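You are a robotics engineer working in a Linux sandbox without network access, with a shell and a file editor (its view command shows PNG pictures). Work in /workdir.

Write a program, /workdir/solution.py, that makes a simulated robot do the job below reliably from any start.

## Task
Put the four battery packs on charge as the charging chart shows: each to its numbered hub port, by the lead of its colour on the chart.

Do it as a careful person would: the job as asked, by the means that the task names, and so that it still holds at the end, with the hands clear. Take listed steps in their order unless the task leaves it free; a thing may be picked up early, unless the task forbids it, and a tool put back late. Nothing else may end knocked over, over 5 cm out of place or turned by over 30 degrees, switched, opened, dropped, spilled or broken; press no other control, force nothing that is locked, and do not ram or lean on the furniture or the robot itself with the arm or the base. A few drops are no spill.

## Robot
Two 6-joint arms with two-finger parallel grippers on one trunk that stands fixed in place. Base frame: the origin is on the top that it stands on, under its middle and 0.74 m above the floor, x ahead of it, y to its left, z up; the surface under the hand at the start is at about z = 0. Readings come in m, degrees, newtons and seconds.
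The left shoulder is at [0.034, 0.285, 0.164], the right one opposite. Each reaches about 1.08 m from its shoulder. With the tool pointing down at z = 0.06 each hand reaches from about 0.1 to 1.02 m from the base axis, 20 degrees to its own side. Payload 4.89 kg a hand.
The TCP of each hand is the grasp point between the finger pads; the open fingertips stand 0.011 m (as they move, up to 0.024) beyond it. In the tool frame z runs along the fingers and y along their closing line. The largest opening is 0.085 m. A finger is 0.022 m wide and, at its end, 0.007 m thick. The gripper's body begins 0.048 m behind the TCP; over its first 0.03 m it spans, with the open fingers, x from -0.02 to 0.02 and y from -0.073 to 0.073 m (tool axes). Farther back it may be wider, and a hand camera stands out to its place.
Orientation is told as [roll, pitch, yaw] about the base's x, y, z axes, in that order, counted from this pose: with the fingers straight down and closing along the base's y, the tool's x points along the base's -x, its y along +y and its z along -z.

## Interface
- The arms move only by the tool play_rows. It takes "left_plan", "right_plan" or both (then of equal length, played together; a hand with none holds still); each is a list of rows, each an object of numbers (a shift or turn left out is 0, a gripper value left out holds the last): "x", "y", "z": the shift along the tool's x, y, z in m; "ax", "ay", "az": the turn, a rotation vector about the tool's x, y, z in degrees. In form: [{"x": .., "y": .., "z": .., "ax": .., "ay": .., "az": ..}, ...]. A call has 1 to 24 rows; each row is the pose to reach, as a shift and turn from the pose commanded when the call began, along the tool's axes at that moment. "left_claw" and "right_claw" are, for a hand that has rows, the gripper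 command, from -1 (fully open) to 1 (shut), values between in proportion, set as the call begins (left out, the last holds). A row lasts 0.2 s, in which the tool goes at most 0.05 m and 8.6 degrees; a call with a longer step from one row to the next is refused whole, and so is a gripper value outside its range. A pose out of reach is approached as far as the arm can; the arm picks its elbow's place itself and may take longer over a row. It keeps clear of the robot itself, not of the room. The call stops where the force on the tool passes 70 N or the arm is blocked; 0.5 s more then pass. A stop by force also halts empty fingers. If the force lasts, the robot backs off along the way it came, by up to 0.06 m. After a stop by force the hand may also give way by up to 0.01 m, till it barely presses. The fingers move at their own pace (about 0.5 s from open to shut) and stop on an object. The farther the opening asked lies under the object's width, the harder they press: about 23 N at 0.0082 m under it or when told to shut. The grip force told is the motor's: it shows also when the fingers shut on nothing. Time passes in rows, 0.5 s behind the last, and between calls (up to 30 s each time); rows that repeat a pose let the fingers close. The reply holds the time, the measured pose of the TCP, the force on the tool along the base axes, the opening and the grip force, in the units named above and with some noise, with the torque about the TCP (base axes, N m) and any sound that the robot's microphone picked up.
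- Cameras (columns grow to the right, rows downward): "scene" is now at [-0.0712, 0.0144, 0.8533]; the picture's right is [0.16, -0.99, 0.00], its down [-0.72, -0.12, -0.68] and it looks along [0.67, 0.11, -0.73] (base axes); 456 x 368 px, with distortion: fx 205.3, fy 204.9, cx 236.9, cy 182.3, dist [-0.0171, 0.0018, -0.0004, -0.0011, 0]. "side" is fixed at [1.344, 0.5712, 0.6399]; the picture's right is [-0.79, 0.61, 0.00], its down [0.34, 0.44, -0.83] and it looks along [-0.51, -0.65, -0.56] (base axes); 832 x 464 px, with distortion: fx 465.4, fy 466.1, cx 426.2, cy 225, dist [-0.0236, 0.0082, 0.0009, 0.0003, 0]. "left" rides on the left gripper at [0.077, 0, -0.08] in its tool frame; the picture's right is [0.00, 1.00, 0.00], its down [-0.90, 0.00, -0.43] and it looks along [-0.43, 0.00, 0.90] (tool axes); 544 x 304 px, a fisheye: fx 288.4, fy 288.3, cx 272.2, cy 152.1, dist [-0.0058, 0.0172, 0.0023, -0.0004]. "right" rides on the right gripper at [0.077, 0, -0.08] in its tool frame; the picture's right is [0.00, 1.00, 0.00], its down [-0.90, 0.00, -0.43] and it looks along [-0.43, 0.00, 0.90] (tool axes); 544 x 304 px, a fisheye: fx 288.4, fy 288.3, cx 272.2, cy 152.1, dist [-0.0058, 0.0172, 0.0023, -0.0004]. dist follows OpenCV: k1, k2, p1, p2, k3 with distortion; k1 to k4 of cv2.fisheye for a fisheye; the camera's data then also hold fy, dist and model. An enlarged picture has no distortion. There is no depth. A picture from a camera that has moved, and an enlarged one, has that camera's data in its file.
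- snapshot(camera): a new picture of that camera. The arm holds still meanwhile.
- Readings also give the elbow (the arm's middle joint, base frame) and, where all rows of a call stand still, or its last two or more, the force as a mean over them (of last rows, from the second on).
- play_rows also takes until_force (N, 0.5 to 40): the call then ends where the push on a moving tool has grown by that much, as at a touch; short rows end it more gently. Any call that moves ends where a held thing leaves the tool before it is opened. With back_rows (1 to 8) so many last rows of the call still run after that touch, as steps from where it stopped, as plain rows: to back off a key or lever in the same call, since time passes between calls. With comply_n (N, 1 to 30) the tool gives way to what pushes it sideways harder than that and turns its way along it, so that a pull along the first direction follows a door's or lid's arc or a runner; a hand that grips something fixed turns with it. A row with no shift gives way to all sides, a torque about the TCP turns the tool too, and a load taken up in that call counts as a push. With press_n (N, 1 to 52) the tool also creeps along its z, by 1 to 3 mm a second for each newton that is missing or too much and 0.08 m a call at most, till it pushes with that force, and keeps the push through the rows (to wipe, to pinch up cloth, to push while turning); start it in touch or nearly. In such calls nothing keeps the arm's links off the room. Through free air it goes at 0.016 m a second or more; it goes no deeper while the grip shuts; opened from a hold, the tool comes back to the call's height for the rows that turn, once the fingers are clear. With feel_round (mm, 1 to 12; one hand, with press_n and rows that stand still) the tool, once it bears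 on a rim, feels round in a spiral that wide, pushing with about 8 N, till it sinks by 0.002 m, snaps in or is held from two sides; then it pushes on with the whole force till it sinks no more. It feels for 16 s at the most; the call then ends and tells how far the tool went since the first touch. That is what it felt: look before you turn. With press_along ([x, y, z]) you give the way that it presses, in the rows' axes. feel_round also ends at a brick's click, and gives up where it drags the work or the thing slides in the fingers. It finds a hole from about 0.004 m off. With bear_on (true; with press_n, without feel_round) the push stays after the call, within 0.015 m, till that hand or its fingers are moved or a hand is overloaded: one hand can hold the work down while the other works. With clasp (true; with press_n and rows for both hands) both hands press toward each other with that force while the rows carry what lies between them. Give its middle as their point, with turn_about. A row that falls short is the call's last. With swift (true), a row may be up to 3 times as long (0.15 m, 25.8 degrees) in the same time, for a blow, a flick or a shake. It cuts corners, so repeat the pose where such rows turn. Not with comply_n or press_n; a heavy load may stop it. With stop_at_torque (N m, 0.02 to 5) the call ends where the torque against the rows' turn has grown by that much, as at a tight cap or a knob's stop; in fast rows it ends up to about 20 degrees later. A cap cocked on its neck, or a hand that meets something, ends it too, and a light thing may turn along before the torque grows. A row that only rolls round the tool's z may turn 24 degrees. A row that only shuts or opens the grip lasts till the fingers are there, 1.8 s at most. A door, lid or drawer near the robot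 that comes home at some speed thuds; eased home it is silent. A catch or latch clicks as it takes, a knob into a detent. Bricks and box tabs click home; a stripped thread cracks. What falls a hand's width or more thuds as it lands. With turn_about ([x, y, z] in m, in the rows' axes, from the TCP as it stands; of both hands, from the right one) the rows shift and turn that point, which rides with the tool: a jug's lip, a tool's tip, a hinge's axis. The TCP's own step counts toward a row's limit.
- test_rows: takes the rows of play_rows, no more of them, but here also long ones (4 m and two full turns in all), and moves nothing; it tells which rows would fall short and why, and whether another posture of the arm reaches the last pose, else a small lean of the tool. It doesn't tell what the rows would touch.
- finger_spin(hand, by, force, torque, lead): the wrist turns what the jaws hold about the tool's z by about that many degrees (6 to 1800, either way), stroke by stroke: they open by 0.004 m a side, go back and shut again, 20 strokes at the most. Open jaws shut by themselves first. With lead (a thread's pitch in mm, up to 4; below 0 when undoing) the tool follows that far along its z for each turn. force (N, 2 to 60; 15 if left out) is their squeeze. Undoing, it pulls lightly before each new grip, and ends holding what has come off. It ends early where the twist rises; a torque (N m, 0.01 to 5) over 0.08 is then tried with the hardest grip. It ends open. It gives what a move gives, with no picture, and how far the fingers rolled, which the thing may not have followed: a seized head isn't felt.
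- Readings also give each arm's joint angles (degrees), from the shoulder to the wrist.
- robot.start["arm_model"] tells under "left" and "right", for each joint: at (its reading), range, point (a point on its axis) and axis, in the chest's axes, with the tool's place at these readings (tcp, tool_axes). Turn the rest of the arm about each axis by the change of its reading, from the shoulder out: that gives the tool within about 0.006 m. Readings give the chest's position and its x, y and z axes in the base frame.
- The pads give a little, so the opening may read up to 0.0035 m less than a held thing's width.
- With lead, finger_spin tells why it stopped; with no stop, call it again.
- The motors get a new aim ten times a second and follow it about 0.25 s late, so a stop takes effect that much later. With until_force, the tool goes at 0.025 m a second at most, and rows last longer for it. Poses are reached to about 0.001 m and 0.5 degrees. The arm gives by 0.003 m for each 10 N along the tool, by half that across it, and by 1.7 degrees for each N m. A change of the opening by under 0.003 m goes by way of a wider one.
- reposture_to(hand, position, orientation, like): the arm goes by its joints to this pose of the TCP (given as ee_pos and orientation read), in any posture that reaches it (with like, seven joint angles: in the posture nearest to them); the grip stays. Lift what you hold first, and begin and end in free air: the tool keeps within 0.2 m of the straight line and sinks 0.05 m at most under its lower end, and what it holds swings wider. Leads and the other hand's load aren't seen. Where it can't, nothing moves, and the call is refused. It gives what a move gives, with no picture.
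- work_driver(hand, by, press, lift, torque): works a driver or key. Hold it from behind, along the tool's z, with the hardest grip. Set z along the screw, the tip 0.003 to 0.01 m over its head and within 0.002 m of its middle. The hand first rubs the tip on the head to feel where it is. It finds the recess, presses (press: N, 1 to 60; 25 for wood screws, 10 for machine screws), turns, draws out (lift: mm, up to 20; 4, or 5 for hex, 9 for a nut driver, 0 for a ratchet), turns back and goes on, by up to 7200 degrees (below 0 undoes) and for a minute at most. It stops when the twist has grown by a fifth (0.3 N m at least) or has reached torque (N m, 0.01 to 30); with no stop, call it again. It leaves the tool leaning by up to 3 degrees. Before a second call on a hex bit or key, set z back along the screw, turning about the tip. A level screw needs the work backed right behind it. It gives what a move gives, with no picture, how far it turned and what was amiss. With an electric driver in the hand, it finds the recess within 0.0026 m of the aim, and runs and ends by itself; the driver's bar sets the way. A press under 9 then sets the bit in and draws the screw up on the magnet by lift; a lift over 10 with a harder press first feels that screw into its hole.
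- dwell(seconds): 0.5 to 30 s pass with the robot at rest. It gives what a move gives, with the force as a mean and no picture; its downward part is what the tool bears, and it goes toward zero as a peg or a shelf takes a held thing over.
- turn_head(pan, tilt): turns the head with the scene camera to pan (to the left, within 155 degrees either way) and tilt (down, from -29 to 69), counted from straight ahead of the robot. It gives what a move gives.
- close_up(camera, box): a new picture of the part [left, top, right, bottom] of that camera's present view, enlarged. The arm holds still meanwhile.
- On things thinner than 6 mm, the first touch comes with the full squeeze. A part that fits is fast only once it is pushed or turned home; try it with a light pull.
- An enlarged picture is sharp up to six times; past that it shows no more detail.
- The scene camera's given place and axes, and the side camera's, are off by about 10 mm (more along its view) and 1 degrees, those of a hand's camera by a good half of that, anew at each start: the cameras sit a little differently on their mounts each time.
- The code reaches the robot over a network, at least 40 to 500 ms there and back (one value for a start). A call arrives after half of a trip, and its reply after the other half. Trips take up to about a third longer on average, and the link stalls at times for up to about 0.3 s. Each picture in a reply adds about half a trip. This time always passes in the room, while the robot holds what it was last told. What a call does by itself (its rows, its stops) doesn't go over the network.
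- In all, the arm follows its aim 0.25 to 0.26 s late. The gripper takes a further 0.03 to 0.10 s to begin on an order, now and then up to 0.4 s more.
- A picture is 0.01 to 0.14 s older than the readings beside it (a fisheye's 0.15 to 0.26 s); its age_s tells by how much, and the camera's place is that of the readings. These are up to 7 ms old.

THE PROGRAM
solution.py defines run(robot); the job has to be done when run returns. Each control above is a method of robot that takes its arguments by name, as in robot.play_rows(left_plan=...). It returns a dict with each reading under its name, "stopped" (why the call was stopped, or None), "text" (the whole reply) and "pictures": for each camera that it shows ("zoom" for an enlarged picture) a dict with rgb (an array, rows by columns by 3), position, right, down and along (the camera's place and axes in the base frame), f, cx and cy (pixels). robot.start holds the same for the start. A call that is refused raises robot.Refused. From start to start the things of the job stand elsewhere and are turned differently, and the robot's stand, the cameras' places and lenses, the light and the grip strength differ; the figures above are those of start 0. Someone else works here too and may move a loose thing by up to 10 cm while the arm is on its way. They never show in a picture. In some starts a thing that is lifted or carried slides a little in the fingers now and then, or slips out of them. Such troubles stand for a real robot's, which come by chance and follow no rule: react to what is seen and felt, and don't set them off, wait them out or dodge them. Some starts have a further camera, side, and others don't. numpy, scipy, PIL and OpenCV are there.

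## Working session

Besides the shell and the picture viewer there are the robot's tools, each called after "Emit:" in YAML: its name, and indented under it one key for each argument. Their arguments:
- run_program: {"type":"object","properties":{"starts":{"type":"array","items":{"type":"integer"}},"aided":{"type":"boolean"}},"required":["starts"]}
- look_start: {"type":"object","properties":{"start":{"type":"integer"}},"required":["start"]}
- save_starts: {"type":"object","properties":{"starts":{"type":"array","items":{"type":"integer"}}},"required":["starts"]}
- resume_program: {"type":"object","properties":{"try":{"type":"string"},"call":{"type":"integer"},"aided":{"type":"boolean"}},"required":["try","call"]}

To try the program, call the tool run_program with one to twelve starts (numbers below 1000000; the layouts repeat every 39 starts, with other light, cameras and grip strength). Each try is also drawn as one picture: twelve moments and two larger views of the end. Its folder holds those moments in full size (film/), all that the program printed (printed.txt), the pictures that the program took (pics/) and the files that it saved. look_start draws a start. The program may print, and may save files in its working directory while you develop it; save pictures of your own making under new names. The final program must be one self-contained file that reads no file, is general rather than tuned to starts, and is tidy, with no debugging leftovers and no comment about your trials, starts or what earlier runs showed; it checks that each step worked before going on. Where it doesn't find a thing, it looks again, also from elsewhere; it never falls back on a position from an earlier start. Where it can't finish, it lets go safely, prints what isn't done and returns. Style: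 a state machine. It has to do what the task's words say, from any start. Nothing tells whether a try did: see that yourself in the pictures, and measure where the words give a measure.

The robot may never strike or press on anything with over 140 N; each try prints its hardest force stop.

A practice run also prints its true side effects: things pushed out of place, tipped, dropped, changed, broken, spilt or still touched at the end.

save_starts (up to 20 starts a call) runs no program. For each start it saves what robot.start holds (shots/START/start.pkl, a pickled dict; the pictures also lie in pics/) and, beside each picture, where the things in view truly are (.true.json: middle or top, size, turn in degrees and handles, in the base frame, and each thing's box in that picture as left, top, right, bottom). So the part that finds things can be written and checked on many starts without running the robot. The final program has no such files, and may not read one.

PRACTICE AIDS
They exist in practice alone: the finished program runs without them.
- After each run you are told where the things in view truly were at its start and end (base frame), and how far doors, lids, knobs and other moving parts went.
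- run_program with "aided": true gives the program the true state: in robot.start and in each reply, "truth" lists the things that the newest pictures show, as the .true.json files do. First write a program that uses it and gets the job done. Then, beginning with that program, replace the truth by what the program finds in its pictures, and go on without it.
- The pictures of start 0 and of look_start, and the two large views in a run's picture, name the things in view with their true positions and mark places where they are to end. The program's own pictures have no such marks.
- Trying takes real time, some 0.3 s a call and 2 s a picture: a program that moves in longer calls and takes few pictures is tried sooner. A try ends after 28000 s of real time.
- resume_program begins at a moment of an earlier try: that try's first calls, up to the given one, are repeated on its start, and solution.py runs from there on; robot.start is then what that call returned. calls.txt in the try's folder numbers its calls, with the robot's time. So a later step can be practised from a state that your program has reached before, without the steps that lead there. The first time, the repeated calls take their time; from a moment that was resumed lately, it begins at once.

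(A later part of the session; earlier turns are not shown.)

Emit:
run_program:
  starts: [169,208,247,170,209,164,145,147,148,150,159,132]

```text
start 169: the program ran to its end; ended at 1315 s after 762 calls; force stops 0; side effects: none; picture: runs/033_start169/film.png
truly, at the start (base frame, m): green lead middle [0.984, -0.049, 0.003]; large green plug middle [0.847, -0.05, 0.005], turned 117.0 degrees; small green plug middle [0.902, -0.16, 0.004], turned 117.0 degrees; red lead middle [0.925, -0.336, 0.002]; large red plug middle [0.811, -0.258, 0.005], turned 82.0 degrees; small red plug middle [0.794, -0.381, 0.004], turned 82.0 degrees; yellow lead middle [0.998, 0.18, 0.003]; large yellow plug middle [0.9, 0.076, 0.005], turned 112.0 degrees; small yellow plug middle [0.864, 0.204, 0.004], turned 107.0 degrees; blue lead middle [0.955, 0.038, 0.003]; large blue plug middle [0.817, 0.03, 0.005], turned 66.0 degrees; small blue plug middle [0.867, 0.144, 0.004], turned 67.0 degrees; battery pack middle [0.66, -0.25, 0.028], turned 90.0 degrees; battery pack middle [0.66, -0.36, 0.028], turned 90.0 degrees; charging chart middle [0.461, -0.05, 0.133], turned 90.0 degrees; battery pack middle [0.66, 0.26, 0.028], turned 90.0 degrees
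truly, at the end (base frame, m): green lead middle [0.853, -0.22, 0.013]; large green plug middle [0.744, -0.104, 0.028], turned 90.0 degrees; small green plug middle [0.744, -0.36, 0.028], turned 90.0 degrees; red lead middle [0.855, -0.163, 0.014]; large red plug middle [0.744, -0.032, 0.028], turned 90.0 degrees; small red plug middle [0.744, -0.25, 0.028], turned 90.0 degrees; yellow lead middle [0.859, 0.045, 0.013]; large yellow plug middle [0.744, -0.068, 0.028], turned 90.0 degrees; small yellow plug middle [0.744, 0.15, 0.028], turned 90.0 degrees; blue lead middle [0.859, 0.148, 0.014]; large blue plug middle [0.744, 0.04, 0.028], turned 90.0 degrees; small blue plug middle [0.744, 0.26, 0.028], turned 90.0 degrees; battery pack middle [0.659, -0.25, 0.028], turned 90.0 degrees; battery pack middle [0.66, 0.26, 0.028], turned 90.0 degrees; battery pack middle [0.659, -0.36, 0.028], turned 90.0 degrees; charging chart middle [0.461, -0.05, 0.133], turned 90.0 degrees
truly, parts that move: brown snack box left back ear turns from 90 (shut) to 0 (open) degrees: 0 at the start, 0 to 0 on the way, 0 at the end; brown snack box left side turns from 90 (shut) to 0 (open) degrees: 0 at the start, 0 to 0 on the way, 0 at the end
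chart: pack A by the green lead to port 2, pack B by the red lead to port 4, pack C by the yellow lead to port 3, pack D by the blue lead to port 6
all packs are on charge as the chart shows

start 208: the program ran to its end; ended at 1425 s after 823 calls; force stops 0; side effects: none; picture: runs/033_start208/film.png
truly, at the start (base frame, m): green lead middle [0.984, -0.049, 0.003]; large green plug middle [0.847, -0.05, 0.005], turned 117.0 degrees; small green plug middle [0.902, -0.16, 0.004], turned 117.0 degrees; red lead middle [0.925, -0.336, 0.002]; large red plug middle [0.811, -0.258, 0.005], turned 82.0 degrees; small red plug middle [0.794, -0.381, 0.004], turned 82.0 degrees; yellow lead middle [0.998, 0.18, 0.003]; large yellow plug middle [0.9, 0.076, 0.005], turned 112.0 degrees; small yellow plug middle [0.864, 0.204, 0.004], turned 107.0 degrees; blue lead middle [0.955, 0.038, 0.003]; large blue plug middle [0.817, 0.03, 0.005], turned 66.0 degrees; small blue plug middle [0.867, 0.144, 0.004], turned 67.0 degrees; battery pack middle [0.66, -0.36, 0.028], turned 90.0 degrees; battery pack middle [0.66, -0.25, 0.028], turned 90.0 degrees; charging chart middle [0.461, -0.05, 0.133], turned 90.0 degrees; battery pack middle [0.66, 0.26, 0.028], turned 90.0 degrees
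truly, at the end (base frame, m): green lead middle [0.852, -0.22, 0.013]; large green plug middle [0.744, -0.104, 0.028], turned 90.0 degrees; small green plug middle [0.744, -0.36, 0.028], turned 90.0 degrees; red lead middle [0.854, -0.163, 0.014]; large red plug middle [0.744, -0.032, 0.028], turned 90.0 degrees; small red plug middle [0.744, -0.25, 0.028], turned 90.0 degrees; yellow lead middle [0.859, 0.045, 0.013]; large yellow plug middle [0.744, -0.068, 0.028], turned 90.0 degrees; small yellow plug middle [0.744, 0.15, 0.028], turned 90.0 degrees; blue lead middle [0.859, 0.149, 0.014]; large blue plug middle [0.744, 0.04, 0.028], turned 90.0 degrees; small blue plug middle [0.744, 0.261, 0.028], turned 90.0 degrees; battery pack middle [0.659, -0.25, 0.028], turned 90.0 degrees; battery pack middle [0.66, 0.26, 0.028], turned 90.0 degrees; battery pack middle [0.659, -0.36, 0.028], turned 90.0 degrees; charging chart middle [0.461, -0.05, 0.133], turned 90.0 degrees
truly, parts that move: brown snack box left back ear turns from 90 (shut) to 0 (open) degrees: 0 at the start, 0 to 0 on the way, 0 at the end; brown snack box left side turns from 90 (shut) to 0 (open) degrees: 0 at the start, 0 to 0 on the way, 0 at the end
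chart: pack A by the green lead to port 2, pack B by the red lead to port 4, pack C by the yellow lead to port 3, pack D by the blue lead to port 6
grasp: the fingers came down on something at the large blue plug
all packs are on charge as the chart shows

start 247: the program ran to its end; ended at 1316 s after 767 calls; force stops 0; side effects: none; picture: runs/033_start247/film.png
truly, at the start (base frame, m): green lead middle [0.984, -0.049, 0.003]; large green plug middle [0.847, -0.05, 0.005], turned 117.0 degrees; small green plug middle [0.902, -0.16, 0.004], turned 117.0 degrees; red lead middle [0.925, -0.336, 0.002]; large red plug middle [0.811, -0.258, 0.005], turned 82.0 degrees; small red plug middle [0.794, -0.381, 0.004], turned 82.0 degrees; yellow lead middle [0.998, 0.18, 0.003]; large yellow plug middle [0.9, 0.076, 0.005], turned 112.0 degrees; small yellow plug middle [0.864, 0.205, 0.004], turned 107.0 degrees; blue lead middle [0.955, 0.038, 0.003]; large blue plug middle [0.817, 0.031, 0.005], turned 66.0 degrees; small blue plug middle [0.867, 0.144, 0.004], turned 67.0 degrees; battery pack middle [0.66, 0.26, 0.028], turned 90.0 degrees; battery pack middle [0.66, 0.15, 0.028], turned 90.0 degrees; charging chart middle [0.461, -0.05, 0.133], turned 90.0 degrees; battery pack middle [0.66, -0.25, 0.028], turned 90.0 degrees
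truly, at the end (base frame, m): green lead middle [0.853, -0.22, 0.013]; large green plug middle [0.744, -0.104, 0.028], turned 90.0 degrees; small green plug middle [0.744, -0.359, 0.028], turned 90.0 degrees; red lead middle [0.855, -0.162, 0.014]; large red plug middle [0.744, -0.032, 0.028], turned 90.0 degrees; small red plug middle [0.744, -0.25, 0.028], turned 90.0 degrees; yellow lead middle [0.859, 0.045, 0.013]; large yellow plug middle [0.744, -0.068, 0.028], turned 90.0 degrees; small yellow plug middle [0.744, 0.15, 0.028], turned 90.0 degrees; blue lead middle [0.859, 0.148, 0.013]; large blue plug middle [0.744, 0.04, 0.028], turned 90.0 degrees; small blue plug middle [0.744, 0.26, 0.028], turned 90.0 degrees; battery pack middle [0.66, 0.26, 0.028], turned 90.0 degrees; battery pack middle [0.66, -0.25, 0.028], turned 90.0 degrees; battery pack middle [0.66, -0.36, 0.028], turned 90.0 degrees; charging chart middle [0.461, -0.05, 0.133], turned 90.0 degrees
truly, parts that move: brown snack box left back ear turns from 90 (shut) to 0 (open) degrees: 0 at the start, 0 to 0 on the way, 0 at the end; brown snack box left side turns from 90 (shut) to 0 (open) degrees: 0 at the start, 0 to 0 on the way, 0 at the end
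chart: pack A by the green lead to port 2, pack B by the red lead to port 4, pack C by the yellow lead to port 3, pack D by the blue lead to port 6
all packs are on charge as the chart shows

start 170: the program ran to its end; ended at 1124 s after 748 calls; force stops 0; side effects: none; picture: runs/033_start170/film.png
truly, at the start (base frame, m): green lead middle [0.977, -0.077, 0.003]; large green plug middle [0.841, -0.049, 0.005], turned 104.0 degrees; small green plug middle [0.873, -0.168, 0.005], turned 109.0 degrees; red lead middle [0.922, -0.415, 0.002]; large red plug middle [0.797, -0.355, 0.005], turned 91.0 degrees; small red plug middle [0.8, -0.479, 0.004], turned 91.0 degrees; yellow lead middle [0.942, 0.328, 0.002]; large yellow plug middle [0.827, 0.252, 0.005], turned 97.0 degrees; small yellow plug middle [0.813, 0.375, 0.004], turned 97.0 degrees; blue lead middle [0.954, -0.101, 0.004]; large blue plug middle [0.818, -0.124, 0.005], turned 73.0 degrees; small blue plug middle [0.854, -0.004, 0.005], turned 72.0 degrees; charging chart middle [0.468, -0.033, 0.133], turned 90.0 degrees; battery pack middle [0.66, -0.25, 0.028], turned 90.0 degrees; battery pack middle [0.66, 0.15, 0.028], turned 90.0 degrees; battery pack middle [0.66, -0.36, 0.028], turned 90.0 degrees
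truly, at the end (base frame, m): green lead middle [0.853, -0.235, 0.012]; large green plug middle [0.744, -0.104, 0.028], turned 90.0 degrees; small green plug middle [0.744, -0.361, 0.028], turned 90.0 degrees; red lead middle [0.86, -0.142, 0.013]; large red plug middle [0.744, -0.032, 0.028], turned 90.0 degrees; small red plug middle [0.744, -0.249, 0.028], turned 90.0 degrees; yellow lead middle [0.86, 0.041, 0.014]; large yellow plug middle [0.744, -0.068, 0.028], turned 90.0 degrees; small yellow plug middle [0.744, 0.149, 0.028], turned 90.0 degrees; blue lead middle [0.859, 0.143, 0.012]; large blue plug middle [0.744, 0.04, 0.028], turned 90.0 degrees; small blue plug middle [0.744, 0.26, 0.028], turned 90.0 degrees; battery pack middle [0.66, 0.26, 0.028], turned 90.0 degrees; battery pack middle [0.66, -0.25, 0.028], turned 90.0 degrees; battery pack middle [0.66, -0.361, 0.028], turned 90.0 degrees; battery pack middle [0.66, 0.15, 0.028], turned 90.0 degrees
truly, parts that move: brown snack box left back ear turns from 90 (shut) to 0 (open) degrees: 0 at the start, 0 to 0 on the way, 0 at the end; brown snack box left side turns from 90 (shut) to 0 (open) degrees: 0 at the start, 0 to 0 on the way, 0 at the end
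chart: pack A by the green lead to port 2, pack B by the red lead to port 4, pack C by the yellow lead to port 3, pack D by the blue lead to port 6
grasp: the fingers do not hold the large blue plug (gap 0.1 mm)
all packs are on charge as the chart shows

start 209: the program ran to its end; ended at 1163 s after 708 calls; force stops 0; side effects: none; picture: runs/033_start209/film.png
truly, at the start (base frame, m): green lead middle [0.977, -0.077, 0.003]; large green plug middle [0.841, -0.049, 0.005], turned 104.0 degrees; small green plug middle [0.873, -0.168, 0.005], turned 109.0 degrees; red lead middle [0.922, -0.415, 0.002]; large red plug middle [0.797, -0.355, 0.005], turned 91.0 degrees; small red plug middle [0.8, -0.479, 0.004], turned 91.0 degrees; yellow lead middle [0.942, 0.328, 0.002]; large yellow plug middle [0.827, 0.252, 0.005], turned 97.0 degrees; small yellow plug middle [0.813, 0.375, 0.004], turned 97.0 degrees; blue lead middle [0.954, -0.101, 0.004]; large blue plug middle [0.818, -0.124, 0.005], turned 73.0 degrees; small blue plug middle [0.854, -0.004, 0.005], turned 72.0 degrees; battery pack middle [0.66, 0.15, 0.028], turned 90.0 degrees; battery pack middle [0.66, 0.26, 0.028], turned 90.0 degrees; charging chart middle [0.468, -0.033, 0.133], turned 90.0 degrees; battery pack middle [0.66, -0.25, 0.028], turned 90.0 degrees
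truly, at the end (base frame, m): green lead middle [0.854, -0.231, 0.012]; large green plug middle [0.744, -0.104, 0.028], turned 90.0 degrees; small green plug middle [0.744, -0.36, 0.028], turned 90.0 degrees; red lead middle [0.86, -0.141, 0.012]; large red plug middle [0.744, -0.032, 0.028], turned 90.0 degrees; small red plug middle [0.744, -0.25, 0.028], turned 90.0 degrees; yellow lead middle [0.86, 0.042, 0.014]; large yellow plug middle [0.744, -0.068, 0.028], turned 90.0 degrees; small yellow plug middle [0.744, 0.151, 0.028], turned 90.0 degrees; blue lead middle [0.859, 0.148, 0.013]; large blue plug middle [0.744, 0.04, 0.029], turned 90.0 degrees; small blue plug middle [0.744, 0.259, 0.028], turned 90.0 degrees; battery pack middle [0.66, -0.25, 0.028], turned 90.0 degrees; battery pack middle [0.66, 0.26, 0.028], turned 90.0 degrees; battery pack middle [0.659, -0.36, 0.028], turned 90.0 degrees; battery pack middle [0.66, 0.15, 0.028], turned 90.0 degrees
truly, parts that move: brown snack box left back ear turns from 90 (shut) to 0 (open) degrees: 0 at the start, 0 to 0 on the way, 0 at the end; brown snack box left side turns from 90 (shut) to 0 (open) degrees: 0 at the start, 0 to 0 on the way, 0 at the end
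chart: pack A by the green lead to port 2, pack B by the red lead to port 4, pack C by the yellow lead to port 3, pack D by the blue lead to port 6
all packs are on charge as the chart shows

start 164: the program ran to its end; ended at 1089 s after 665 calls; force stops 0; side effects: none; picture: runs/033_start164/film.png
truly, at the start (base frame, m): green lead middle [0.995, -0.171, 0.003]; large green plug middle [0.872, -0.108, 0.005], turned 89.0 degrees; small green plug middle [0.871, -0.232, 0.004], turned 89.0 degrees; red lead middle [1.038, -0.368, 0.0]; large red plug middle [0.921, -0.296, 0.005], turned 85.0 degrees; small red plug middle [0.911, -0.42, 0.004], turned 85.0 degrees; yellow lead middle [0.903, 0.249, 0.002]; large yellow plug middle [0.782, 0.181, 0.005], turned 93.0 degrees; small yellow plug middle [0.777, 0.305, 0.004], turned 93.0 degrees; blue lead middle [1.003, -0.116, 0.002]; large blue plug middle [0.876, -0.172, 0.005], turned 87.0 degrees; small blue plug middle [0.884, -0.048, 0.004], turned 87.0 degrees; charging chart middle [0.479, -0.087, 0.133], turned 90.0 degrees; battery pack middle [0.66, -0.3, 0.028], turned 90.0 degrees; battery pack middle [0.66, 0.1, 0.028], turned 90.0 degrees; battery pack middle [0.66, 0.21, 0.028], turned 90.0 degrees
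truly, at the end (base frame, m): green lead middle [0.849, -0.264, 0.013]; large green plug middle [0.744, -0.154, 0.028], turned 90.0 degrees; small green plug middle [0.744, -0.41, 0.028], turned 90.0 degrees; red lead middle [0.854, -0.216, 0.014]; large red plug middle [0.744, -0.082, 0.028], turned 90.0 degrees; small red plug middle [0.744, -0.3, 0.028], turned 90.0 degrees; yellow lead middle [0.855, 0.009, 0.011]; large yellow plug middle [0.744, -0.118, 0.028], turned 90.0 degrees; small yellow plug middle [0.744, 0.099, 0.028], turned 90.0 degrees; blue lead middle [0.855, 0.079, 0.016]; large blue plug middle [0.744, -0.01, 0.028], turned 90.0 degrees; small blue plug middle [0.744, 0.21, 0.028], turned 90.0 degrees; charging chart middle [0.479, -0.087, 0.133], turned 90.0 degrees; battery pack middle [0.659, -0.3, 0.028], turned 90.0 degrees; battery pack middle [0.66, 0.21, 0.028], turned 90.0 degrees; battery pack middle [0.659, -0.41, 0.028], turned 90.0 degrees
truly, parts that move: brown snack box left back ear turns from 90 (shut) to 0 (open) degrees: 0 at the start, 0 to 0 on the way, 0 at the end; brown snack box left side turns from 90 (shut) to 0 (open) degrees: 0 at the start, 0 to 0 on the way, 0 at the end; brown snack box left front ear turns from 90 (shut) to 0 (open) degrees: -0 at the start, -0 to -0 on the way, -0 at the end
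chart: pack A by the green lead to port 2, pack B by the red lead to port 4, pack C by the yellow lead to port 3, pack D by the blue lead to port 6
all packs are on charge as the chart shows

start 145: the program ran to its end; ended at 1321 s after 705 calls; force stops 0; side effects: none; picture: runs/033_start145/film.png
truly, at the start (base frame, m): green lead middle [0.969, -0.127, 0.003]; large green plug middle [0.835, -0.093, 0.005], turned 104.0 degrees; small green plug middle [0.86, -0.212, 0.004], turned 106.0 degrees; red lead middle [0.956, -0.409, 0.002]; large red plug middle [0.838, -0.336, 0.005], turned 85.0 degrees; small red plug middle [0.828, -0.46, 0.004], turned 85.0 degrees; yellow lead middle [0.933, 0.274, 0.002]; large yellow plug middle [0.847, 0.165, 0.005], turned 115.0 degrees; small yellow plug middle [0.796, 0.278, 0.004], turned 115.0 degrees; blue lead middle [0.911, -0.018, 0.003]; large blue plug middle [0.777, -0.036, 0.005], turned 74.0 degrees; small blue plug middle [0.812, 0.082, 0.004], turned 71.0 degrees; battery pack middle [0.66, 0.1, 0.028], turned 90.0 degrees; battery pack middle [0.66, 0.21, 0.028], turned 90.0 degrees; charging chart middle [0.479, -0.064, 0.133], turned 90.0 degrees; battery pack middle [0.66, -0.3, 0.028], turned 90.0 degrees
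truly, at the end (base frame, m): green lead middle [0.852, -0.269, 0.014]; large green plug middle [0.744, -0.154, 0.028], turned 90.0 degrees; small green plug middle [0.744, -0.41, 0.028], turned 90.0 degrees; red lead middle [0.854, -0.214, 0.011]; large red plug middle [0.744, -0.082, 0.028], turned 90.0 degrees; small red plug middle [0.744, -0.3, 0.028], turned 90.0 degrees; yellow lead middle [0.857, 0.007, 0.015]; large yellow plug middle [0.744, -0.118, 0.028], turned 90.0 degrees; small yellow plug middle [0.744, 0.1, 0.028], turned 90.0 degrees; blue lead middle [0.853, 0.077, 0.012]; large blue plug middle [0.744, -0.01, 0.028], turned 90.0 degrees; small blue plug middle [0.744, 0.21, 0.028], turned 90.0 degrees; battery pack middle [0.659, -0.3, 0.028], turned 90.0 degrees; charging chart middle [0.479, -0.064, 0.133], turned 90.0 degrees; battery pack middle [0.66, 0.21, 0.028], turned 90.0 degrees; battery pack middle [0.659, -0.41, 0.028], turned 90.0 degrees
truly, parts that move: brown snack box left back ear turns from 90 (shut) to 0 (open) degrees: 0 at the start, 0 to 0 on the way, 0 at the end; brown snack box left side turns from 90 (shut) to 0 (open) degrees: 0 at the start, 0 to 0 on the way, 0 at the end; brown snack box left front ear turns from 90 (shut) to 0 (open) degrees: -0 at the start, -0 to -0 on the way, -0 at the end
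chart: pack A by the green lead to port 2, pack B by the red lead to port 4, pack C by the yellow lead to port 3, pack D by the blue lead to port 6
all packs are on charge as the chart shows

start 147: the program ran to its end; ended at 1033 s after 618 calls; force stops 0; side effects: none; picture: runs/033_start147/film.png
truly, at the start (base frame, m): green lead middle [0.94, -0.049, 0.002]; large green plug middle [0.802, -0.059, 0.005], turned 121.0 degrees; small green plug middle [0.866, -0.165, 0.004], turned 121.0 degrees; red lead middle [1.049, -0.27, -0.002]; large red plug middle [0.912, -0.258, 0.005], turned 112.0 degrees; small red plug middle [0.958, -0.373, 0.004], turned 112.0 degrees; yellow lead middle [0.91, 0.284, 0.003]; large yellow plug middle [0.774, 0.264, 0.005], turned 75.0 degrees; small yellow plug middle [0.812, 0.382, 0.004], turned 71.0 degrees; blue lead middle [0.921, 0.152, 0.003]; large blue plug middle [0.799, 0.073, 0.005], turned 99.0 degrees; small blue plug middle [0.802, 0.195, 0.004], turned 103.0 degrees; battery pack middle [0.66, 0.26, 0.028], turned 90.0 degrees; battery pack middle [0.66, 0.15, 0.028], turned 90.0 degrees; charging chart middle [0.461, -0.05, 0.133], turned 90.0 degrees; battery pack middle [0.66, -0.25, 0.028], turned 90.0 degrees
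truly, at the end (base frame, m): green lead middle [0.854, -0.23, 0.014]; large green plug middle [0.744, -0.104, 0.028], turned 90.0 degrees; small green plug middle [0.744, -0.36, 0.028], turned 90.0 degrees; red lead middle [0.859, -0.147, 0.012]; large red plug middle [0.744, -0.032, 0.028], turned 90.0 degrees; small red plug middle [0.744, -0.25, 0.028], turned 90.0 degrees; yellow lead middle [0.86, 0.045, 0.014]; large yellow plug middle [0.744, -0.068, 0.028], turned 90.0 degrees; small yellow plug middle [0.744, 0.15, 0.028], turned 90.0 degrees; blue lead middle [0.859, 0.145, 0.012]; large blue plug middle [0.744, 0.04, 0.028], turned 90.0 degrees; small blue plug middle [0.744, 0.26, 0.028], turned 90.0 degrees; battery pack middle [0.66, 0.26, 0.028], turned 90.0 degrees; battery pack middle [0.659, -0.25, 0.028], turned 90.0 degrees; battery pack middle [0.659, -0.36, 0.028], turned 90.0 degrees; charging chart middle [0.461, -0.05, 0.133], turned 90.0 degrees
truly, parts that move: brown snack box left back ear turns from 90 (shut) to 0 (open) degrees: 0 at the start, 0 to 0 on the way, 0 at the end; brown snack box left side turns from 90 (shut) to 0 (open) degrees: 0 at the start, 0 to 0 on the way, 0 at the end
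chart: pack A by the green lead to port 2, pack B by the red lead to port 4, pack C by the yellow lead to port 3, pack D by the blue lead to port 6
all packs are on charge as the chart shows

start 148: the program ran to its end; ended at 1032 s after 626 calls; force stops 0; side effects: none; picture: runs/033_start148/film.png
truly, at the start (base frame, m): green lead middle [1.001, -0.101, 0.002]; large green plug middle [0.875, -0.044, 0.005], turned 92.0 degrees; small green plug middle [0.88, -0.167, 0.004], turned 92.0 degrees; red lead middle [0.932, -0.367, 0.002]; large red plug middle [0.806, -0.31, 0.005], turned 93.0 degrees; small red plug middle [0.812, -0.434, 0.004], turned 93.0 degrees; yellow lead middle [0.938, 0.168, 0.003]; large yellow plug middle [0.802, 0.195, 0.005], turned 52.0 degrees; small yellow plug middle [0.879, 0.292, 0.004], turned 52.0 degrees; blue lead middle [0.981, 0.063, 0.003]; large blue plug middle [0.859, -0.003, 0.005], turned 92.0 degrees; small blue plug middle [0.856, 0.121, 0.005], turned 93.0 degrees; charging chart middle [0.468, -0.027, 0.133], turned 90.0 degrees; battery pack middle [0.66, 0.15, 0.028], turned 90.0 degrees; battery pack middle [0.66, 0.26, 0.028], turned 90.0 degrees; battery pack middle [0.66, -0.25, 0.028], turned 90.0 degrees
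truly, at the end (base frame, m): green lead middle [0.853, -0.22, 0.013]; large green plug middle [0.744, -0.104, 0.028], turned 90.0 degrees; small green plug middle [0.744, -0.36, 0.028], turned 90.0 degrees; red lead middle [0.854, -0.163, 0.014]; large red plug middle [0.744, -0.032, 0.028], turned 90.0 degrees; small red plug middle [0.744, -0.25, 0.028], turned 90.0 degrees; yellow lead middle [0.86, 0.041, 0.014]; large yellow plug middle [0.744, -0.068, 0.028], turned 90.0 degrees; small yellow plug middle [0.744, 0.15, 0.028], turned 90.0 degrees; blue lead middle [0.859, 0.148, 0.012]; large blue plug middle [0.744, 0.04, 0.028], turned 90.0 degrees; small blue plug middle [0.744, 0.26, 0.028], turned 90.0 degrees; battery pack middle [0.66, 0.26, 0.028], turned 90.0 degrees; battery pack middle [0.66, -0.25, 0.028], turned 90.0 degrees; battery pack middle [0.66, -0.36, 0.028], turned 90.0 degrees; battery pack middle [0.66, 0.15, 0.028], turned 90.0 degrees
truly, parts that move: brown snack box left back ear turns from 90 (shut) to 0 (open) degrees: 0 at the start, 0 to 0 on the way, 0 at the end; brown snack box left side turns from 90 (shut) to 0 (open) degrees: 0 at the start, 0 to 0 on the way, 0 at the end
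chart: pack A by the green lead to port 2, pack B by the red lead to port 4, pack C by the yellow lead to port 3, pack D by the blue lead to port 6
all packs are on charge as the chart shows

start 150: the program ran to its end; ended at 1233 s after 806 calls; force stops 0; side effects: none; picture: runs/033_start150/film.png
truly, at the start (base frame, m): green lead middle [0.955, -0.034, 0.003]; large green plug middle [0.817, -0.07, 0.005], turned 129.0 degrees; small green plug middle [0.903, -0.155, 0.004], turned 127.0 degrees; red lead middle [0.957, -0.354, 0.002]; large red plug middle [0.834, -0.29, 0.005], turned 89.0 degrees; small red plug middle [0.833, -0.414, 0.004], turned 89.0 degrees; yellow lead middle [0.926, 0.242, 0.002]; large yellow plug middle [0.791, 0.213, 0.005], turned 76.0 degrees; small yellow plug middle [0.822, 0.333, 0.004], turned 76.0 degrees; blue lead middle [0.927, 0.038, 0.003]; large blue plug middle [0.788, 0.057, 0.005], turned 56.0 degrees; small blue plug middle [0.861, 0.157, 0.004], turned 57.0 degrees; battery pack middle [0.66, 0.26, 0.028], turned 90.0 degrees; battery pack middle [0.66, 0.15, 0.028], turned 90.0 degrees; battery pack middle [0.66, -0.25, 0.028], turned 90.0 degrees; charging chart middle [0.468, -0.009, 0.133], turned 91.0 degrees
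truly, at the end (base frame, m): green lead middle [0.854, -0.231, 0.012]; large green plug middle [0.744, -0.104, 0.028], turned 90.0 degrees; small green plug middle [0.744, -0.36, 0.028], turned 90.0 degrees; red lead middle [0.86, -0.141, 0.013]; large red plug middle [0.744, -0.032, 0.028], turned 90.0 degrees; small red plug middle [0.744, -0.25, 0.028], turned 90.0 degrees; yellow lead middle [0.856, 0.058, 0.015]; large yellow plug middle [0.744, -0.068, 0.028], turned 90.0 degrees; small yellow plug middle [0.744, 0.15, 0.028], turned 90.0 degrees; blue lead middle [0.853, 0.128, 0.012]; large blue plug middle [0.744, 0.04, 0.028], turned 90.0 degrees; small blue plug middle [0.744, 0.26, 0.028], turned 90.0 degrees; battery pack middle [0.659, -0.25, 0.028], turned 90.0 degrees; battery pack middle [0.66, 0.26, 0.028], turned 90.0 degrees; battery pack middle [0.659, -0.36, 0.028], turned 90.0 degrees; battery pack middle [0.66, 0.15, 0.028], turned 90.0 degrees
truly, parts that move: brown snack box left back ear turns from 90 (shut) to 0 (open) degrees: 0 at the start, 0 to 0 on the way, 0 at the end; brown snack box left side turns from 90 (shut) to 0 (open) degrees: 0 at the start, 0 to 0 on the way, 0 at the end; brown snack box left front ear turns from 90 (shut) to 0 (open) degrees: -0 at the start, -0 to -0 on the way, -0 at the end
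chart: pack A by the green lead to port 2, pack B by the red lead to port 4, pack C by the yellow lead to port 3, pack D by the blue lead to port 6
inspect: the left arm met something
all packs are on charge as the chart shows

start 159: the program ran to its end; ended at 902 s after 573 calls; force stops 0; side effects: none; picture: runs/033_start159/film.png
truly, at the start (base frame, m): green lead middle [0.95, -0.226, 0.003]; large green plug middle [0.872, -0.114, 0.005], turned 59.0 degrees; small green plug middle [0.813, -0.22, 0.004], turned 62.0 degrees; red lead middle [0.902, -0.339, 0.003]; large red plug middle [0.781, -0.272, 0.005], turned 84.0 degrees; small red plug middle [0.776, -0.394, 0.004], turned 85.0 degrees; yellow lead middle [0.972, 0.249, 0.002]; large yellow plug middle [0.834, 0.249, 0.005], turned 63.0 degrees; small yellow plug middle [0.89, 0.359, 0.004], turned 63.0 degrees; blue lead middle [0.924, -0.029, 0.002]; large blue plug middle [0.786, -0.033, 0.005], turned 65.0 degrees; small blue plug middle [0.839, 0.079, 0.004], turned 65.0 degrees; battery pack middle [0.66, 0.26, 0.028], turned 90.0 degrees; battery pack middle [0.66, 0.15, 0.028], turned 90.0 degrees; battery pack middle [0.66, -0.25, 0.028], turned 90.0 degrees; battery pack middle [0.66, -0.36, 0.028], turned 90.0 degrees
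truly, at the end (base frame, m): green lead middle [0.854, -0.234, 0.013]; large green plug middle [0.744, -0.104, 0.028], turned 90.0 degrees; small green plug middle [0.744, -0.36, 0.028], turned 90.0 degrees; red lead middle [0.86, -0.142, 0.013]; large red plug middle [0.744, -0.032, 0.028], turned 90.0 degrees; small red plug middle [0.744, -0.25, 0.028], turned 90.0 degrees; yellow lead middle [0.859, 0.045, 0.013]; large yellow plug middle [0.744, -0.068, 0.028], turned 90.0 degrees; small yellow plug middle [0.744, 0.15, 0.028], turned 90.0 degrees; blue lead middle [0.86, 0.147, 0.013]; large blue plug middle [0.744, 0.04, 0.028], turned 90.0 degrees; small blue plug middle [0.744, 0.259, 0.028], turned 90.0 degrees; battery pack middle [0.659, -0.25, 0.028], turned 90.0 degrees; battery pack middle [0.66, 0.26, 0.028], turned 90.0 degrees; battery pack middle [0.659, -0.36, 0.028], turned 90.0 degrees; battery pack middle [0.66, 0.15, 0.028], turned 90.0 degrees
truly, parts that move: brown snack box left back ear turns from 90 (shut) to 0 (open) degrees: 0 at the start, 0 to 0 on the way, 0 at the end; brown snack box left side turns from 90 (shut) to 0 (open) degrees: 0 at the start, 0 to 0 on the way, 0 at the end; brown snack box left front ear turns from 90 (shut) to 0 (open) degrees: -0 at the start, -0 to -0 on the way, -0 at the end
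chart: pack A by the green lead to port 2, pack B by the red lead to port 4, pack C by the yellow lead to port 3, pack D by the blue lead to port 6
all packs are on charge as the chart shows

start 132: the program ran to its end; ended at 883 s after 528 calls; force stops 0; side effects: none; picture: runs/033_start132/film.png
truly, at the start (base frame, m): green lead middle [0.946, -0.207, 0.002]; large green plug middle [0.835, -0.124, 0.005], turned 80.0 degrees; small green plug middle [0.813, -0.246, 0.004], turned 80.0 degrees; red lead middle [0.987, -0.339, 0.002]; large red plug middle [0.849, -0.336, 0.005], turned 115.0 degrees; small red plug middle [0.902, -0.448, 0.004], turned 115.0 degrees; yellow lead middle [0.911, 0.273, 0.002]; large yellow plug middle [0.775, 0.247, 0.005], turned 74.0 degrees; small yellow plug middle [0.81, 0.366, 0.004], turned 74.0 degrees; blue lead middle [0.951, -0.031, 0.002]; large blue plug middle [0.813, -0.032, 0.005], turned 64.0 degrees; small blue plug middle [0.868, 0.079, 0.004], turned 64.0 degrees; battery pack middle [0.66, -0.36, 0.028], turned 90.0 degrees; battery pack middle [0.66, -0.25, 0.028], turned 90.0 degrees; battery pack middle [0.66, 0.26, 0.028], turned 90.0 degrees; battery pack middle [0.66, 0.15, 0.028], turned 90.0 degrees
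truly, at the end (base frame, m): green lead middle [0.854, -0.23, 0.013]; large green plug middle [0.744, -0.104, 0.028], turned 90.0 degrees; small green plug middle [0.744, -0.361, 0.028], turned 90.0 degrees; red lead middle [0.86, -0.144, 0.013]; large red plug middle [0.744, -0.032, 0.028], turned 90.0 degrees; small red plug middle [0.744, -0.25, 0.028], turned 90.0 degrees; yellow lead middle [0.859, 0.045, 0.013]; large yellow plug middle [0.744, -0.068, 0.028], turned 90.0 degrees; small yellow plug middle [0.744, 0.15, 0.028], turned 90.0 degrees; blue lead middle [0.86, 0.148, 0.013]; large blue plug middle [0.744, 0.04, 0.028], turned 90.0 degrees; small blue plug middle [0.744, 0.259, 0.028], turned 90.0 degrees; battery pack middle [0.659, -0.25, 0.028], turned 90.0 degrees; battery pack middle [0.66, 0.26, 0.028], turned 90.0 degrees; battery pack middle [0.659, -0.361, 0.028], turned 90.0 degrees; charging chart middle [0.461, -0.05, 0.133], turned 90.0 degrees
truly, parts that move: brown snack box left back ear turns from 90 (shut) to 0 (open) degrees: 0 at the start, 0 to 0 on the way, 0 at the end; brown snack box left side turns from 90 (shut) to 0 (open) degrees: 0 at the start, 0 to 0 on the way, 0 at the end; brown snack box left front ear turns from 90 (shut) to 0 (open) degrees: -0 at the start, -0 to -0 on the way, -0 at the end
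chart: pack A by the green lead to port 2, pack B by the red lead to port 4, pack C by the yellow lead to port 3, pack D by the blue lead to port 6
all packs are on charge as the chart shows
```

```bash
cd /workdir && cp main.py solution.py && cp main.py old/main_033.py; grep -n -B14 -A14 'met something' runs/033_start150/log.txt | cut -c1-420 | head -60
```

```text
196-[417 t=690] check_crossings left
197-      uppermost 420 [0.9151 0.1919 0.0045] ('yellow', 'blue') -1
198-      uppermost 423 [0.8985 0.2197 0.0045] ('yellow', 'blue') 0
199-      uppermost 426 [0.8985 0.2197 0.0045] ('yellow', 'blue') 0
200-      uppermost 429 [0.893  0.2251 0.0045] ('yellow', 'blue') 0
201-      uppermost 432 [0.893  0.2251 0.0045] ('yellow', 'blue') 0
202-      uppermost 435 [ 0.8999 -0.1644  0.0045] ('red', 'green') -1
203-[435 t=710] choose left
204-      X ['y/b+1@0.25,0.31', 'b/y+1@0.28,0.20', 'b/y+1@0.32,0.26', 'g/r+1@0.14,0.23', 'g/r-1@0.37,0.42']
205-      W 0 course 4.7 gLl yLl(1.9) ySl(1.2) rSr(1.4) W 0 -> inspect gL False cpu 6.3
206-[435 t=710] inspect left
207-      ! 436 play_rows  ['the left upper arm leant on something, up to 7 N']
208-      ! 437 play_rows  ['the left upper arm leant on something, up to 5 N']
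209-      MOVE [ 0.8117 -0.0226  0.2035] -> [ 0.8151 -0.0892  0.115 ] yaw -0.0 now [ 0.8119 -0.0214  0.2017] [-0.1827 -0.0998  0.0987] time_s: 718.7 left_ee_pos: [0.8119, -0.0214, 0.2017] left_orientation: [-0.2, -9.9, 0.1] left_wrist_force: [0.3, 0.2, -1.1] left_ft_torque: [-0.02, 0.03, -0.02] left_finger_gap: 0.0852 left_finger_force: 0.0 left_joint angles: [22.6, 51.9, 0.0, 38.4, 99.5, 93.6, 22.4] left_elbow: [0.3
210:>> inspect: the left arm met something
211-[437 t=719] recover left
212-[437 t=719] read_plan left
213-[440 t=723] make_room left
214-       Stand(top=array([ 0.275 , -0.0837,  0.262 ]), yaw=np.float64(184.5))
215-[447 t=736] overview left
216-      socket gS dy -0.35 [0. 0.] yaw 0.0 m0.70 
217-      socket rL dy -0.02 [0.6 0.2] yaw -0.8 m0.88 
218-      loose ['gL 0.776 -0.089 -27 m0.86', 'rS 0.831 -0.397 75 m0.85', 'yL 0.792 0.213 -15 m0.85', 'yS 0.822 0.333 -15 m0.82'] latched ['bL', 'bS', 'gS', 'rL'] cpu 4.7
219-[452 t=742] check_crossings left
220-      uppermost 455 [0.9193 0.1792 0.0045] ('yellow', 'blue') -1
221-      uppermost 458 [ 0.9    -0.1643  0.0045] ('red', 'green') -1
222-[458 t=753] choose left
223-      X ['b/y+1@0.26,0.13', 'g/r-1@0.37,0.42', 'g/r+1@0.14,0.23']
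224-      W 0 course 3.7 gLl yLl(0.8) ySl(1.2) rSr(1.4) W 0 -> inspect gL False cpu 9.9
```

```bash
cd /workdir && grep -n -B10 -A3 '>> grasp' runs/033_start170/log.txt runs/033_start208/log.txt -h | cut -c1-300; cat dev/brief.py | head -5; python dev/brief.py 033
```

```text
123-      uppermost 307 [ 0.8455 -0.0794  0.0045] ('green', 'blue') -1
124-      uppermost 310 [ 0.8787 -0.0332  0.0045] ('green', 'blue') 0
125-      uppermost 313 [ 0.8787 -0.0332  0.0045] ('green', 'blue') 0
126-[313 t=529] choose right
127-      X ['b/g-1@0.05,0.41', 'b/g+1@0.11,0.05']
128-      W 0 course 4.6 bLr gSr(3.1) gLr rLr(1.1) rSr yLl ySl W 0 -> inspect bL False cpu 3.0
129-[313 t=529] inspect right
130-      bL [ 0.7779 -0.1166  0.0045] yaw 156.4 m0.80  | grip back 0.015 yaw -24 tilt 0 w 0.016 raised 0.001 draw 0.032 shift to [ 0.78   -0.09    0.0045]
131-[316 t=534] grasp right
132-      push 321 [ -0.  -0. -20.] 3 from [ 0.7644 -0.1098  0.0417] went [ -0.2   0.4 -17.6] F [0.4 0.4 1.6] True gap 0.026
133:>> grasp: the fingers do not hold the large blue plug (gap 0.1 mm)
134-[323 t=547] recover right
135-      push 325 [ 0.  0. 16.] 6 from [ 0.7641 -0.1095  0.0249] went [ 0.1 -1.1 17.5] F [ 0.3  0.2 -0.4] False gap 0.0083
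136-[328 t=553] overview right
--
37-[119 t=236] check_crossings right
38-      uppermost 122 [ 1.0283 -0.0015  0.0045] ('green', 'blue') -1
39-      uppermost 125 [0.9587 0.1003 0.0045] ('yellow', 'blue') 1
40-[125 t=248] choose right
41-      X ['b/g+1@0.22,0.24', 'y/b-1@0.06,0.38']
42-      W 1 course 20.4 yLl(3.0) ySl(0.3) bSl(3.2) gSr(3.9) bLr(3.6) gLl(3.2) rLr(0.3) rSr(2.7) W 0 -> inspect bL [0.78   0.07   0.0045] cpu 29.4
43-[125 t=248] inspect right
44-      bL [0.8174 0.0312 0.0045] yaw -24.0 m0.89  | grip back 0.006 yaw -24 tilt 10 w 0.016 raised 0.004 draw 0.035 shift to [0.78   0.07   0.0045]
45-[128 t=280] grasp right
46-      push 132 [ -0.  -0. -20.] 3 from [0.8194 0.0304 0.0411] went [ 0.3  0.1 -6.4] F [0.  0.4 0.7] True gap 0.0265
47:>> grasp: the fingers came down on something at the large blue plug
48-[132 t=292] recover right
49-      push 134 [ 0.  0. 16.] 6 from [0.8196 0.0305 0.0346] went [ 0.  -0.7 14.6] F [ 0.8  1.4 -0.3] False gap 0.0338
50-[137 t=298] overview right
"""brief.py BATCH: one line a try, with troubles."""
import sys, glob, re
for d in sorted(glob.glob('/workdir/runs/%s*' % sys.argv[1]), key=lambda d: int(d.split('start')[-1])):
    L = open(d + '/log.txt').read().split('\n'); out = []; last = ''
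    for l in L:
033_start132 |r gS> bL gL rL rS gS |l yL yS bS . . . . . . |r . . 
      [508 t=848] all packs are on charge as the chart shows
033_start145 |r W2 gL> W1 bL> rL rS |l yL> bS |r gL bL gS |l yL yS . . . . . |r . . . 
      [685 t=1280] all packs are on charge as the chart shows
033_start147 |r gL rL rS> rS gS bL |l bS> yL yS bS . . . . . . |r . . 
      [598 t=995] all packs are on charge as the chart shows
033_start148 |r gL> bL> bL gL gS rL rS |l yL> bS yL yS . . . . . . |r . . 
      [606 t=998] all packs are on charge as the chart shows
033_start150 |r W2 gS W2 gL> W1 |l W1 bS bL |r rL |l gL> 
      ! 436 play_rows  ['the left upper arm leant on something, up to 7 N']
      
      ! 437 play_rows  ['the left upper arm leant on something, up to 5 N']
      
      [435 t=710] inspect: the left arm met something
      |l gL yL yS |r rS . . . . . . |l . . 
      [785 t=1199] all packs are on charge as the chart shows
033_start159 |r gL> bL gS rL rS gL |l yL yS bS . . . . . . |r . . 
      [553 t=869] all packs are on charge as the chart shows
033_start164 |r W-1 bS> W-1 rL> W-1 bL> W-1 gL W-1 gS rS |l yL yS bS |r bL rL . . . . . . . |l . 
      [645 t=1056] all packs are on charge as the chart shows
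033_start169 |r W2 gL> W1 bL>~c W1 rS> W1 |l W1 yL> W1 bL> bS gL |r gS rL rS |l yS bL yL . . . . . . |r . . 
      [742 t=1281] all packs are on charge as the chart shows
033_start170 |r rL> |l W-1 yL> W-1 bS W-1 |r W-1 gS>~c bL>~ 
      [316 t=534] grasp: the fingers do not hold the large blue plug (gap 0.1 mm)
      W-1 bL gS gL rL rS |l yL yS . . . . . . |r . . 
      [728 t=1090] all packs are on charge as the chart shows
033_start208 |r W2 gL> W1 bL>~^ 
      [128 t=280] grasp: the fingers came down on something at the large blue plug
      W1 bL>~c W1 rS> W1 |l W1 yL> W1 bL> bS gL |r gS rL rS |l yS bL yL . . . . . . |r . . 
      [803 t=1392] all packs are on charge as the chart shows
033_start209 |r W-1 gS> rL> |l yL> bS |r bL gS> gS gL rL rS |l yL yS . . . . . . |r . . 
      [687 t=1128] all packs are on charge as the chart shows
033_start247 |r W2 gL> W1 bL>~c W1 rS> W1 |l W1 yL> W1 bL> bS gL |r gS rL rS |l yS bL yL . . . . . . |r . . 
      [747 t=1284] all packs are on charge as the chart shows
```

```bash
cd /workdir && grep -n 'make_room\|Stand\|tight\|tidy_up\|survey\|read_plan' runs/033_start150/log.txt | cut -c1-220; sed -n 150,196p runs/033_start150/log.txt | cut -c1-260; sed -n 225,232p runs/033_start150/log.txt | cut -c1-260
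```

```text
2:       Stand(top=array([ 0.228 , -0.0631,  0.262 ]), yaw=np.float64(183.5))
3:[8 t=9] survey right
5:[32 t=51] read_plan right
8:[37 t=68] survey left
12:[61 t=118] make_room right
14:       Stand(top=array([0.2767, 0.0864, 0.262 ]), yaw=np.float64(180.0))
64:      W 1 course 3.6 bSl bLl gLr rLr rSr(1.1) yLl(0.4) ySl(1.1) W 0 -> make_room None [ 0.8401 -0.06    0.0045] cpu 0.8
65:[157 t=307] make_room left
67:       Stand(top=array([ 0.2729, -0.0886,  0.262 ]), yaw=np.float64(183.5))
123:      W 0 course 4.7 gLr rLr rSr(1.1) yLl(1.9) ySl(1.2) W 0 -> make_room None False cpu 10.8
124:[266 t=466] make_room right
127:       Stand(top=array([0.2776, 0.0873, 0.262 ]), yaw=np.float64(183.0))
161:      W 0 course 6.8 gLl(3.0) yLl(0.8) ySl(1.2) rSr(1.4) W 0 -> make_room None False cpu 2.7
162:[351 t=592] make_room left
164:       Stand(top=array([ 0.2761, -0.0836,  0.262 ]), yaw=np.float64(184.5))
212:[437 t=719] read_plan left
213:[440 t=723] make_room left
214:       Stand(top=array([ 0.275 , -0.0837,  0.262 ]), yaw=np.float64(184.5))
304:      W 0 course 1.4 rSr(1.4) W 0 -> make_room None False cpu 0.9
305:[580 t=925] make_room right
307:       Stand(top=array([0.2757, 0.0852, 0.262 ]), yaw=np.float64(183.0))
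411:      W 0 course 0.0  W 0 -> make_room None False cpu 0.2
412:[731 t=1126] make_room left
414:       Stand(top=array([ 0.2752, -0.0883,  0.262 ]), yaw=np.float64(184.0))
448:      W 0 course 0.0  W 0 -> tidy_up None False cpu 0.0
449:[785 t=1199] tidy_up left
451:       Stand(top=array([ 0.2301, -0.0482,  0.262 ]), yaw=np.float64(184.0))
[334 t=566] release right
      push 336 [ 0.  0. 16.] 6 from [ 0.7461 -0.0324  0.049 ] went [ 0.2  0.3 16.2] F [-0.6  0.1  0.5] False gap 0.024
[339 t=572] overview right
      socket gS dy -0.19 [0.2 1.1] yaw 0.2 m0.81 
      socket rL dy 0.14 [0.4 0. ] yaw -0.0 m0.87 
      loose ['gL 0.859 -0.000 -77 m0.85', 'rS 0.831 -0.398 74 m0.85', 'yL 0.792 0.214 -16 m0.84', 'yS 0.822 0.334 -15 m0.81'] latched ['bL', 'bS', 'gS', 'rL'] cpu 3.9
[344 t=576] check_crossings right
      uppermost 347 [0.9209 0.1757 0.0045] ('yellow', 'blue') -1
      uppermost 350 [ 0.8528 -0.3228  0.0045] ('red', 'green') -1
[350 t=587] choose right
      X ['b/y+1@0.26,0.14', 'g/r-1@0.35,0.40']
      W 0 course 6.8 gLl(3.0) yLl(0.8) ySl(1.2) rSr(1.4) W 0 -> make_room None False cpu 2.7
[351 t=592] make_room left
      push 359 [-26.   -1.4 -45. ] 4 from [0.296  0.0853 0.2954] went [-27.1  -0.8 -45.1] F [-0.8 -0.3 -0.7] False gap 0.0852
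       Stand(top=array([ 0.2761, -0.0836,  0.262 ]), yaw=np.float64(184.5))
[370 t=624] overview left
      socket bL dy -0.03 [0.4 0.8] yaw 0.4 m0.91 
      socket bS dy 0.19 [-0.9  0.9] yaw 0.7 m0.84 
      socket rL dy -0.10 [0.3 0.3] yaw -0.5 m0.88 
      loose ['gL 0.859 -0.000 -77 m0.85', 'rS 0.831 -0.397 74 m0.82', 'yL 0.792 0.214 -16 m0.86', 'yS 0.822 0.334 -16 m0.81'] latched ['bL', 'bS', 'gS', 'rL'] cpu 4.1
[375 t=628] check_crossings left
      uppermost 378 [0.9137 0.1957 0.0045] ('yellow', 'blue') -1
      uppermost 381 [0.8945 0.2245 0.0045] ('yellow', 'blue') 0
      uppermost 384 [0.8945 0.2245 0.0045] ('yellow', 'blue') 0
      uppermost 387 [0.8908 0.2265 0.0045] ('yellow', 'blue') 0
      uppermost 390 [0.8908 0.2265 0.0045] ('yellow', 'blue') 0
[390 t=645] choose left
      X ['b/y+1@0.32,0.25', 'y/b+1@0.24,0.32', 'b/y+1@0.28,0.19', 'g/r-1@0.35,0.40']
      W 0 course 7.9 gLl(3.0) yLl(2.0) ySl(1.2) rSr(1.4) W 0 -> inspect gL [ 0.7801 -0.09    0.0045] cpu 5.5
[390 t=645] inspect left
      gL [0.8583 0.     0.0045] yaw -75.1 m0.88  | grip back 0.006 yaw -75 tilt 20 w 0.016 raised 0.001 draw 0.000 shift to [ 0.7801 -0.09    0.0045]
[393 t=654] grasp left
      push 397 [ -0.  -0. -20.] 3 from [0.858  0.0007 0.0408] went [  0.    0.7 -14.3] F [ 1.   0.7 -0.1] True gap 0.0265
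      gap 0.0158 25.9 offset [ 0.0011  0.     -0.0226]
[399 t=668] lift left
[401 t=670] carry left
[402 t=673] lay_down left
      push 403 [ -0.   -0.  -40.6] 3 from [ 0.779  -0.0903  0.0627] went [ -0.5  -0.1 -33.3] F [-0.5  0.3  0.7] True gap 0.0158
[403 t=676] release left
      push 405 [ 0.  0. 16.] 6 from [ 0.7784 -0.0905  0.0294] went [ 0.1  0.1 16.2] F [-0.6  0.7 -0.1] False gap 0.0238
[408 t=682] overview left
      socket bL dy -0.03 [0.2 0.2] yaw -0.4 m0.93 
      socket bS dy 0.19 [-0.8 -0.1] yaw 0.8 m0.84 
      socket rL dy -0.10 [ 0.5 -0.2] yaw 0.1 m0.87 
      socket gS dy -0.35 [0. 0.] yaw 0.0 m0.71 
      loose ['gL 0.775 -0.089 -26 m0.86', 'rS 0.831 -0.398 75 m0.82', 'yL 0.792 0.213 -16 m0.86', 'yS 0.821 0.333 -17 m0.82'] latched ['bL', 'bS', 'gS', 'rL'] cpu 5.3
[417 t=690] check_crossings left
[458 t=753] inspect left
      gL [ 0.7753 -0.0888  0.0045] yaw -26.6 m0.92  | grip back 0.006 yaw -27 tilt 10 w 0.016 raised 0.001 draw 0.000 direct
[461 t=766] grasp left
      push 466 [ -0.  -0. -20.] 3 from [ 0.7776 -0.0898  0.0415] went [  0.1   0.2 -16.2] F [-0.1 -0.6  1.2] True gap 0.0263
      gap 0.0162 25.3 offset [-0.0027  0.     -0.0219]
[468 t=776] lift left
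[470 t=778] carry left
[471 t=779] insert left
```

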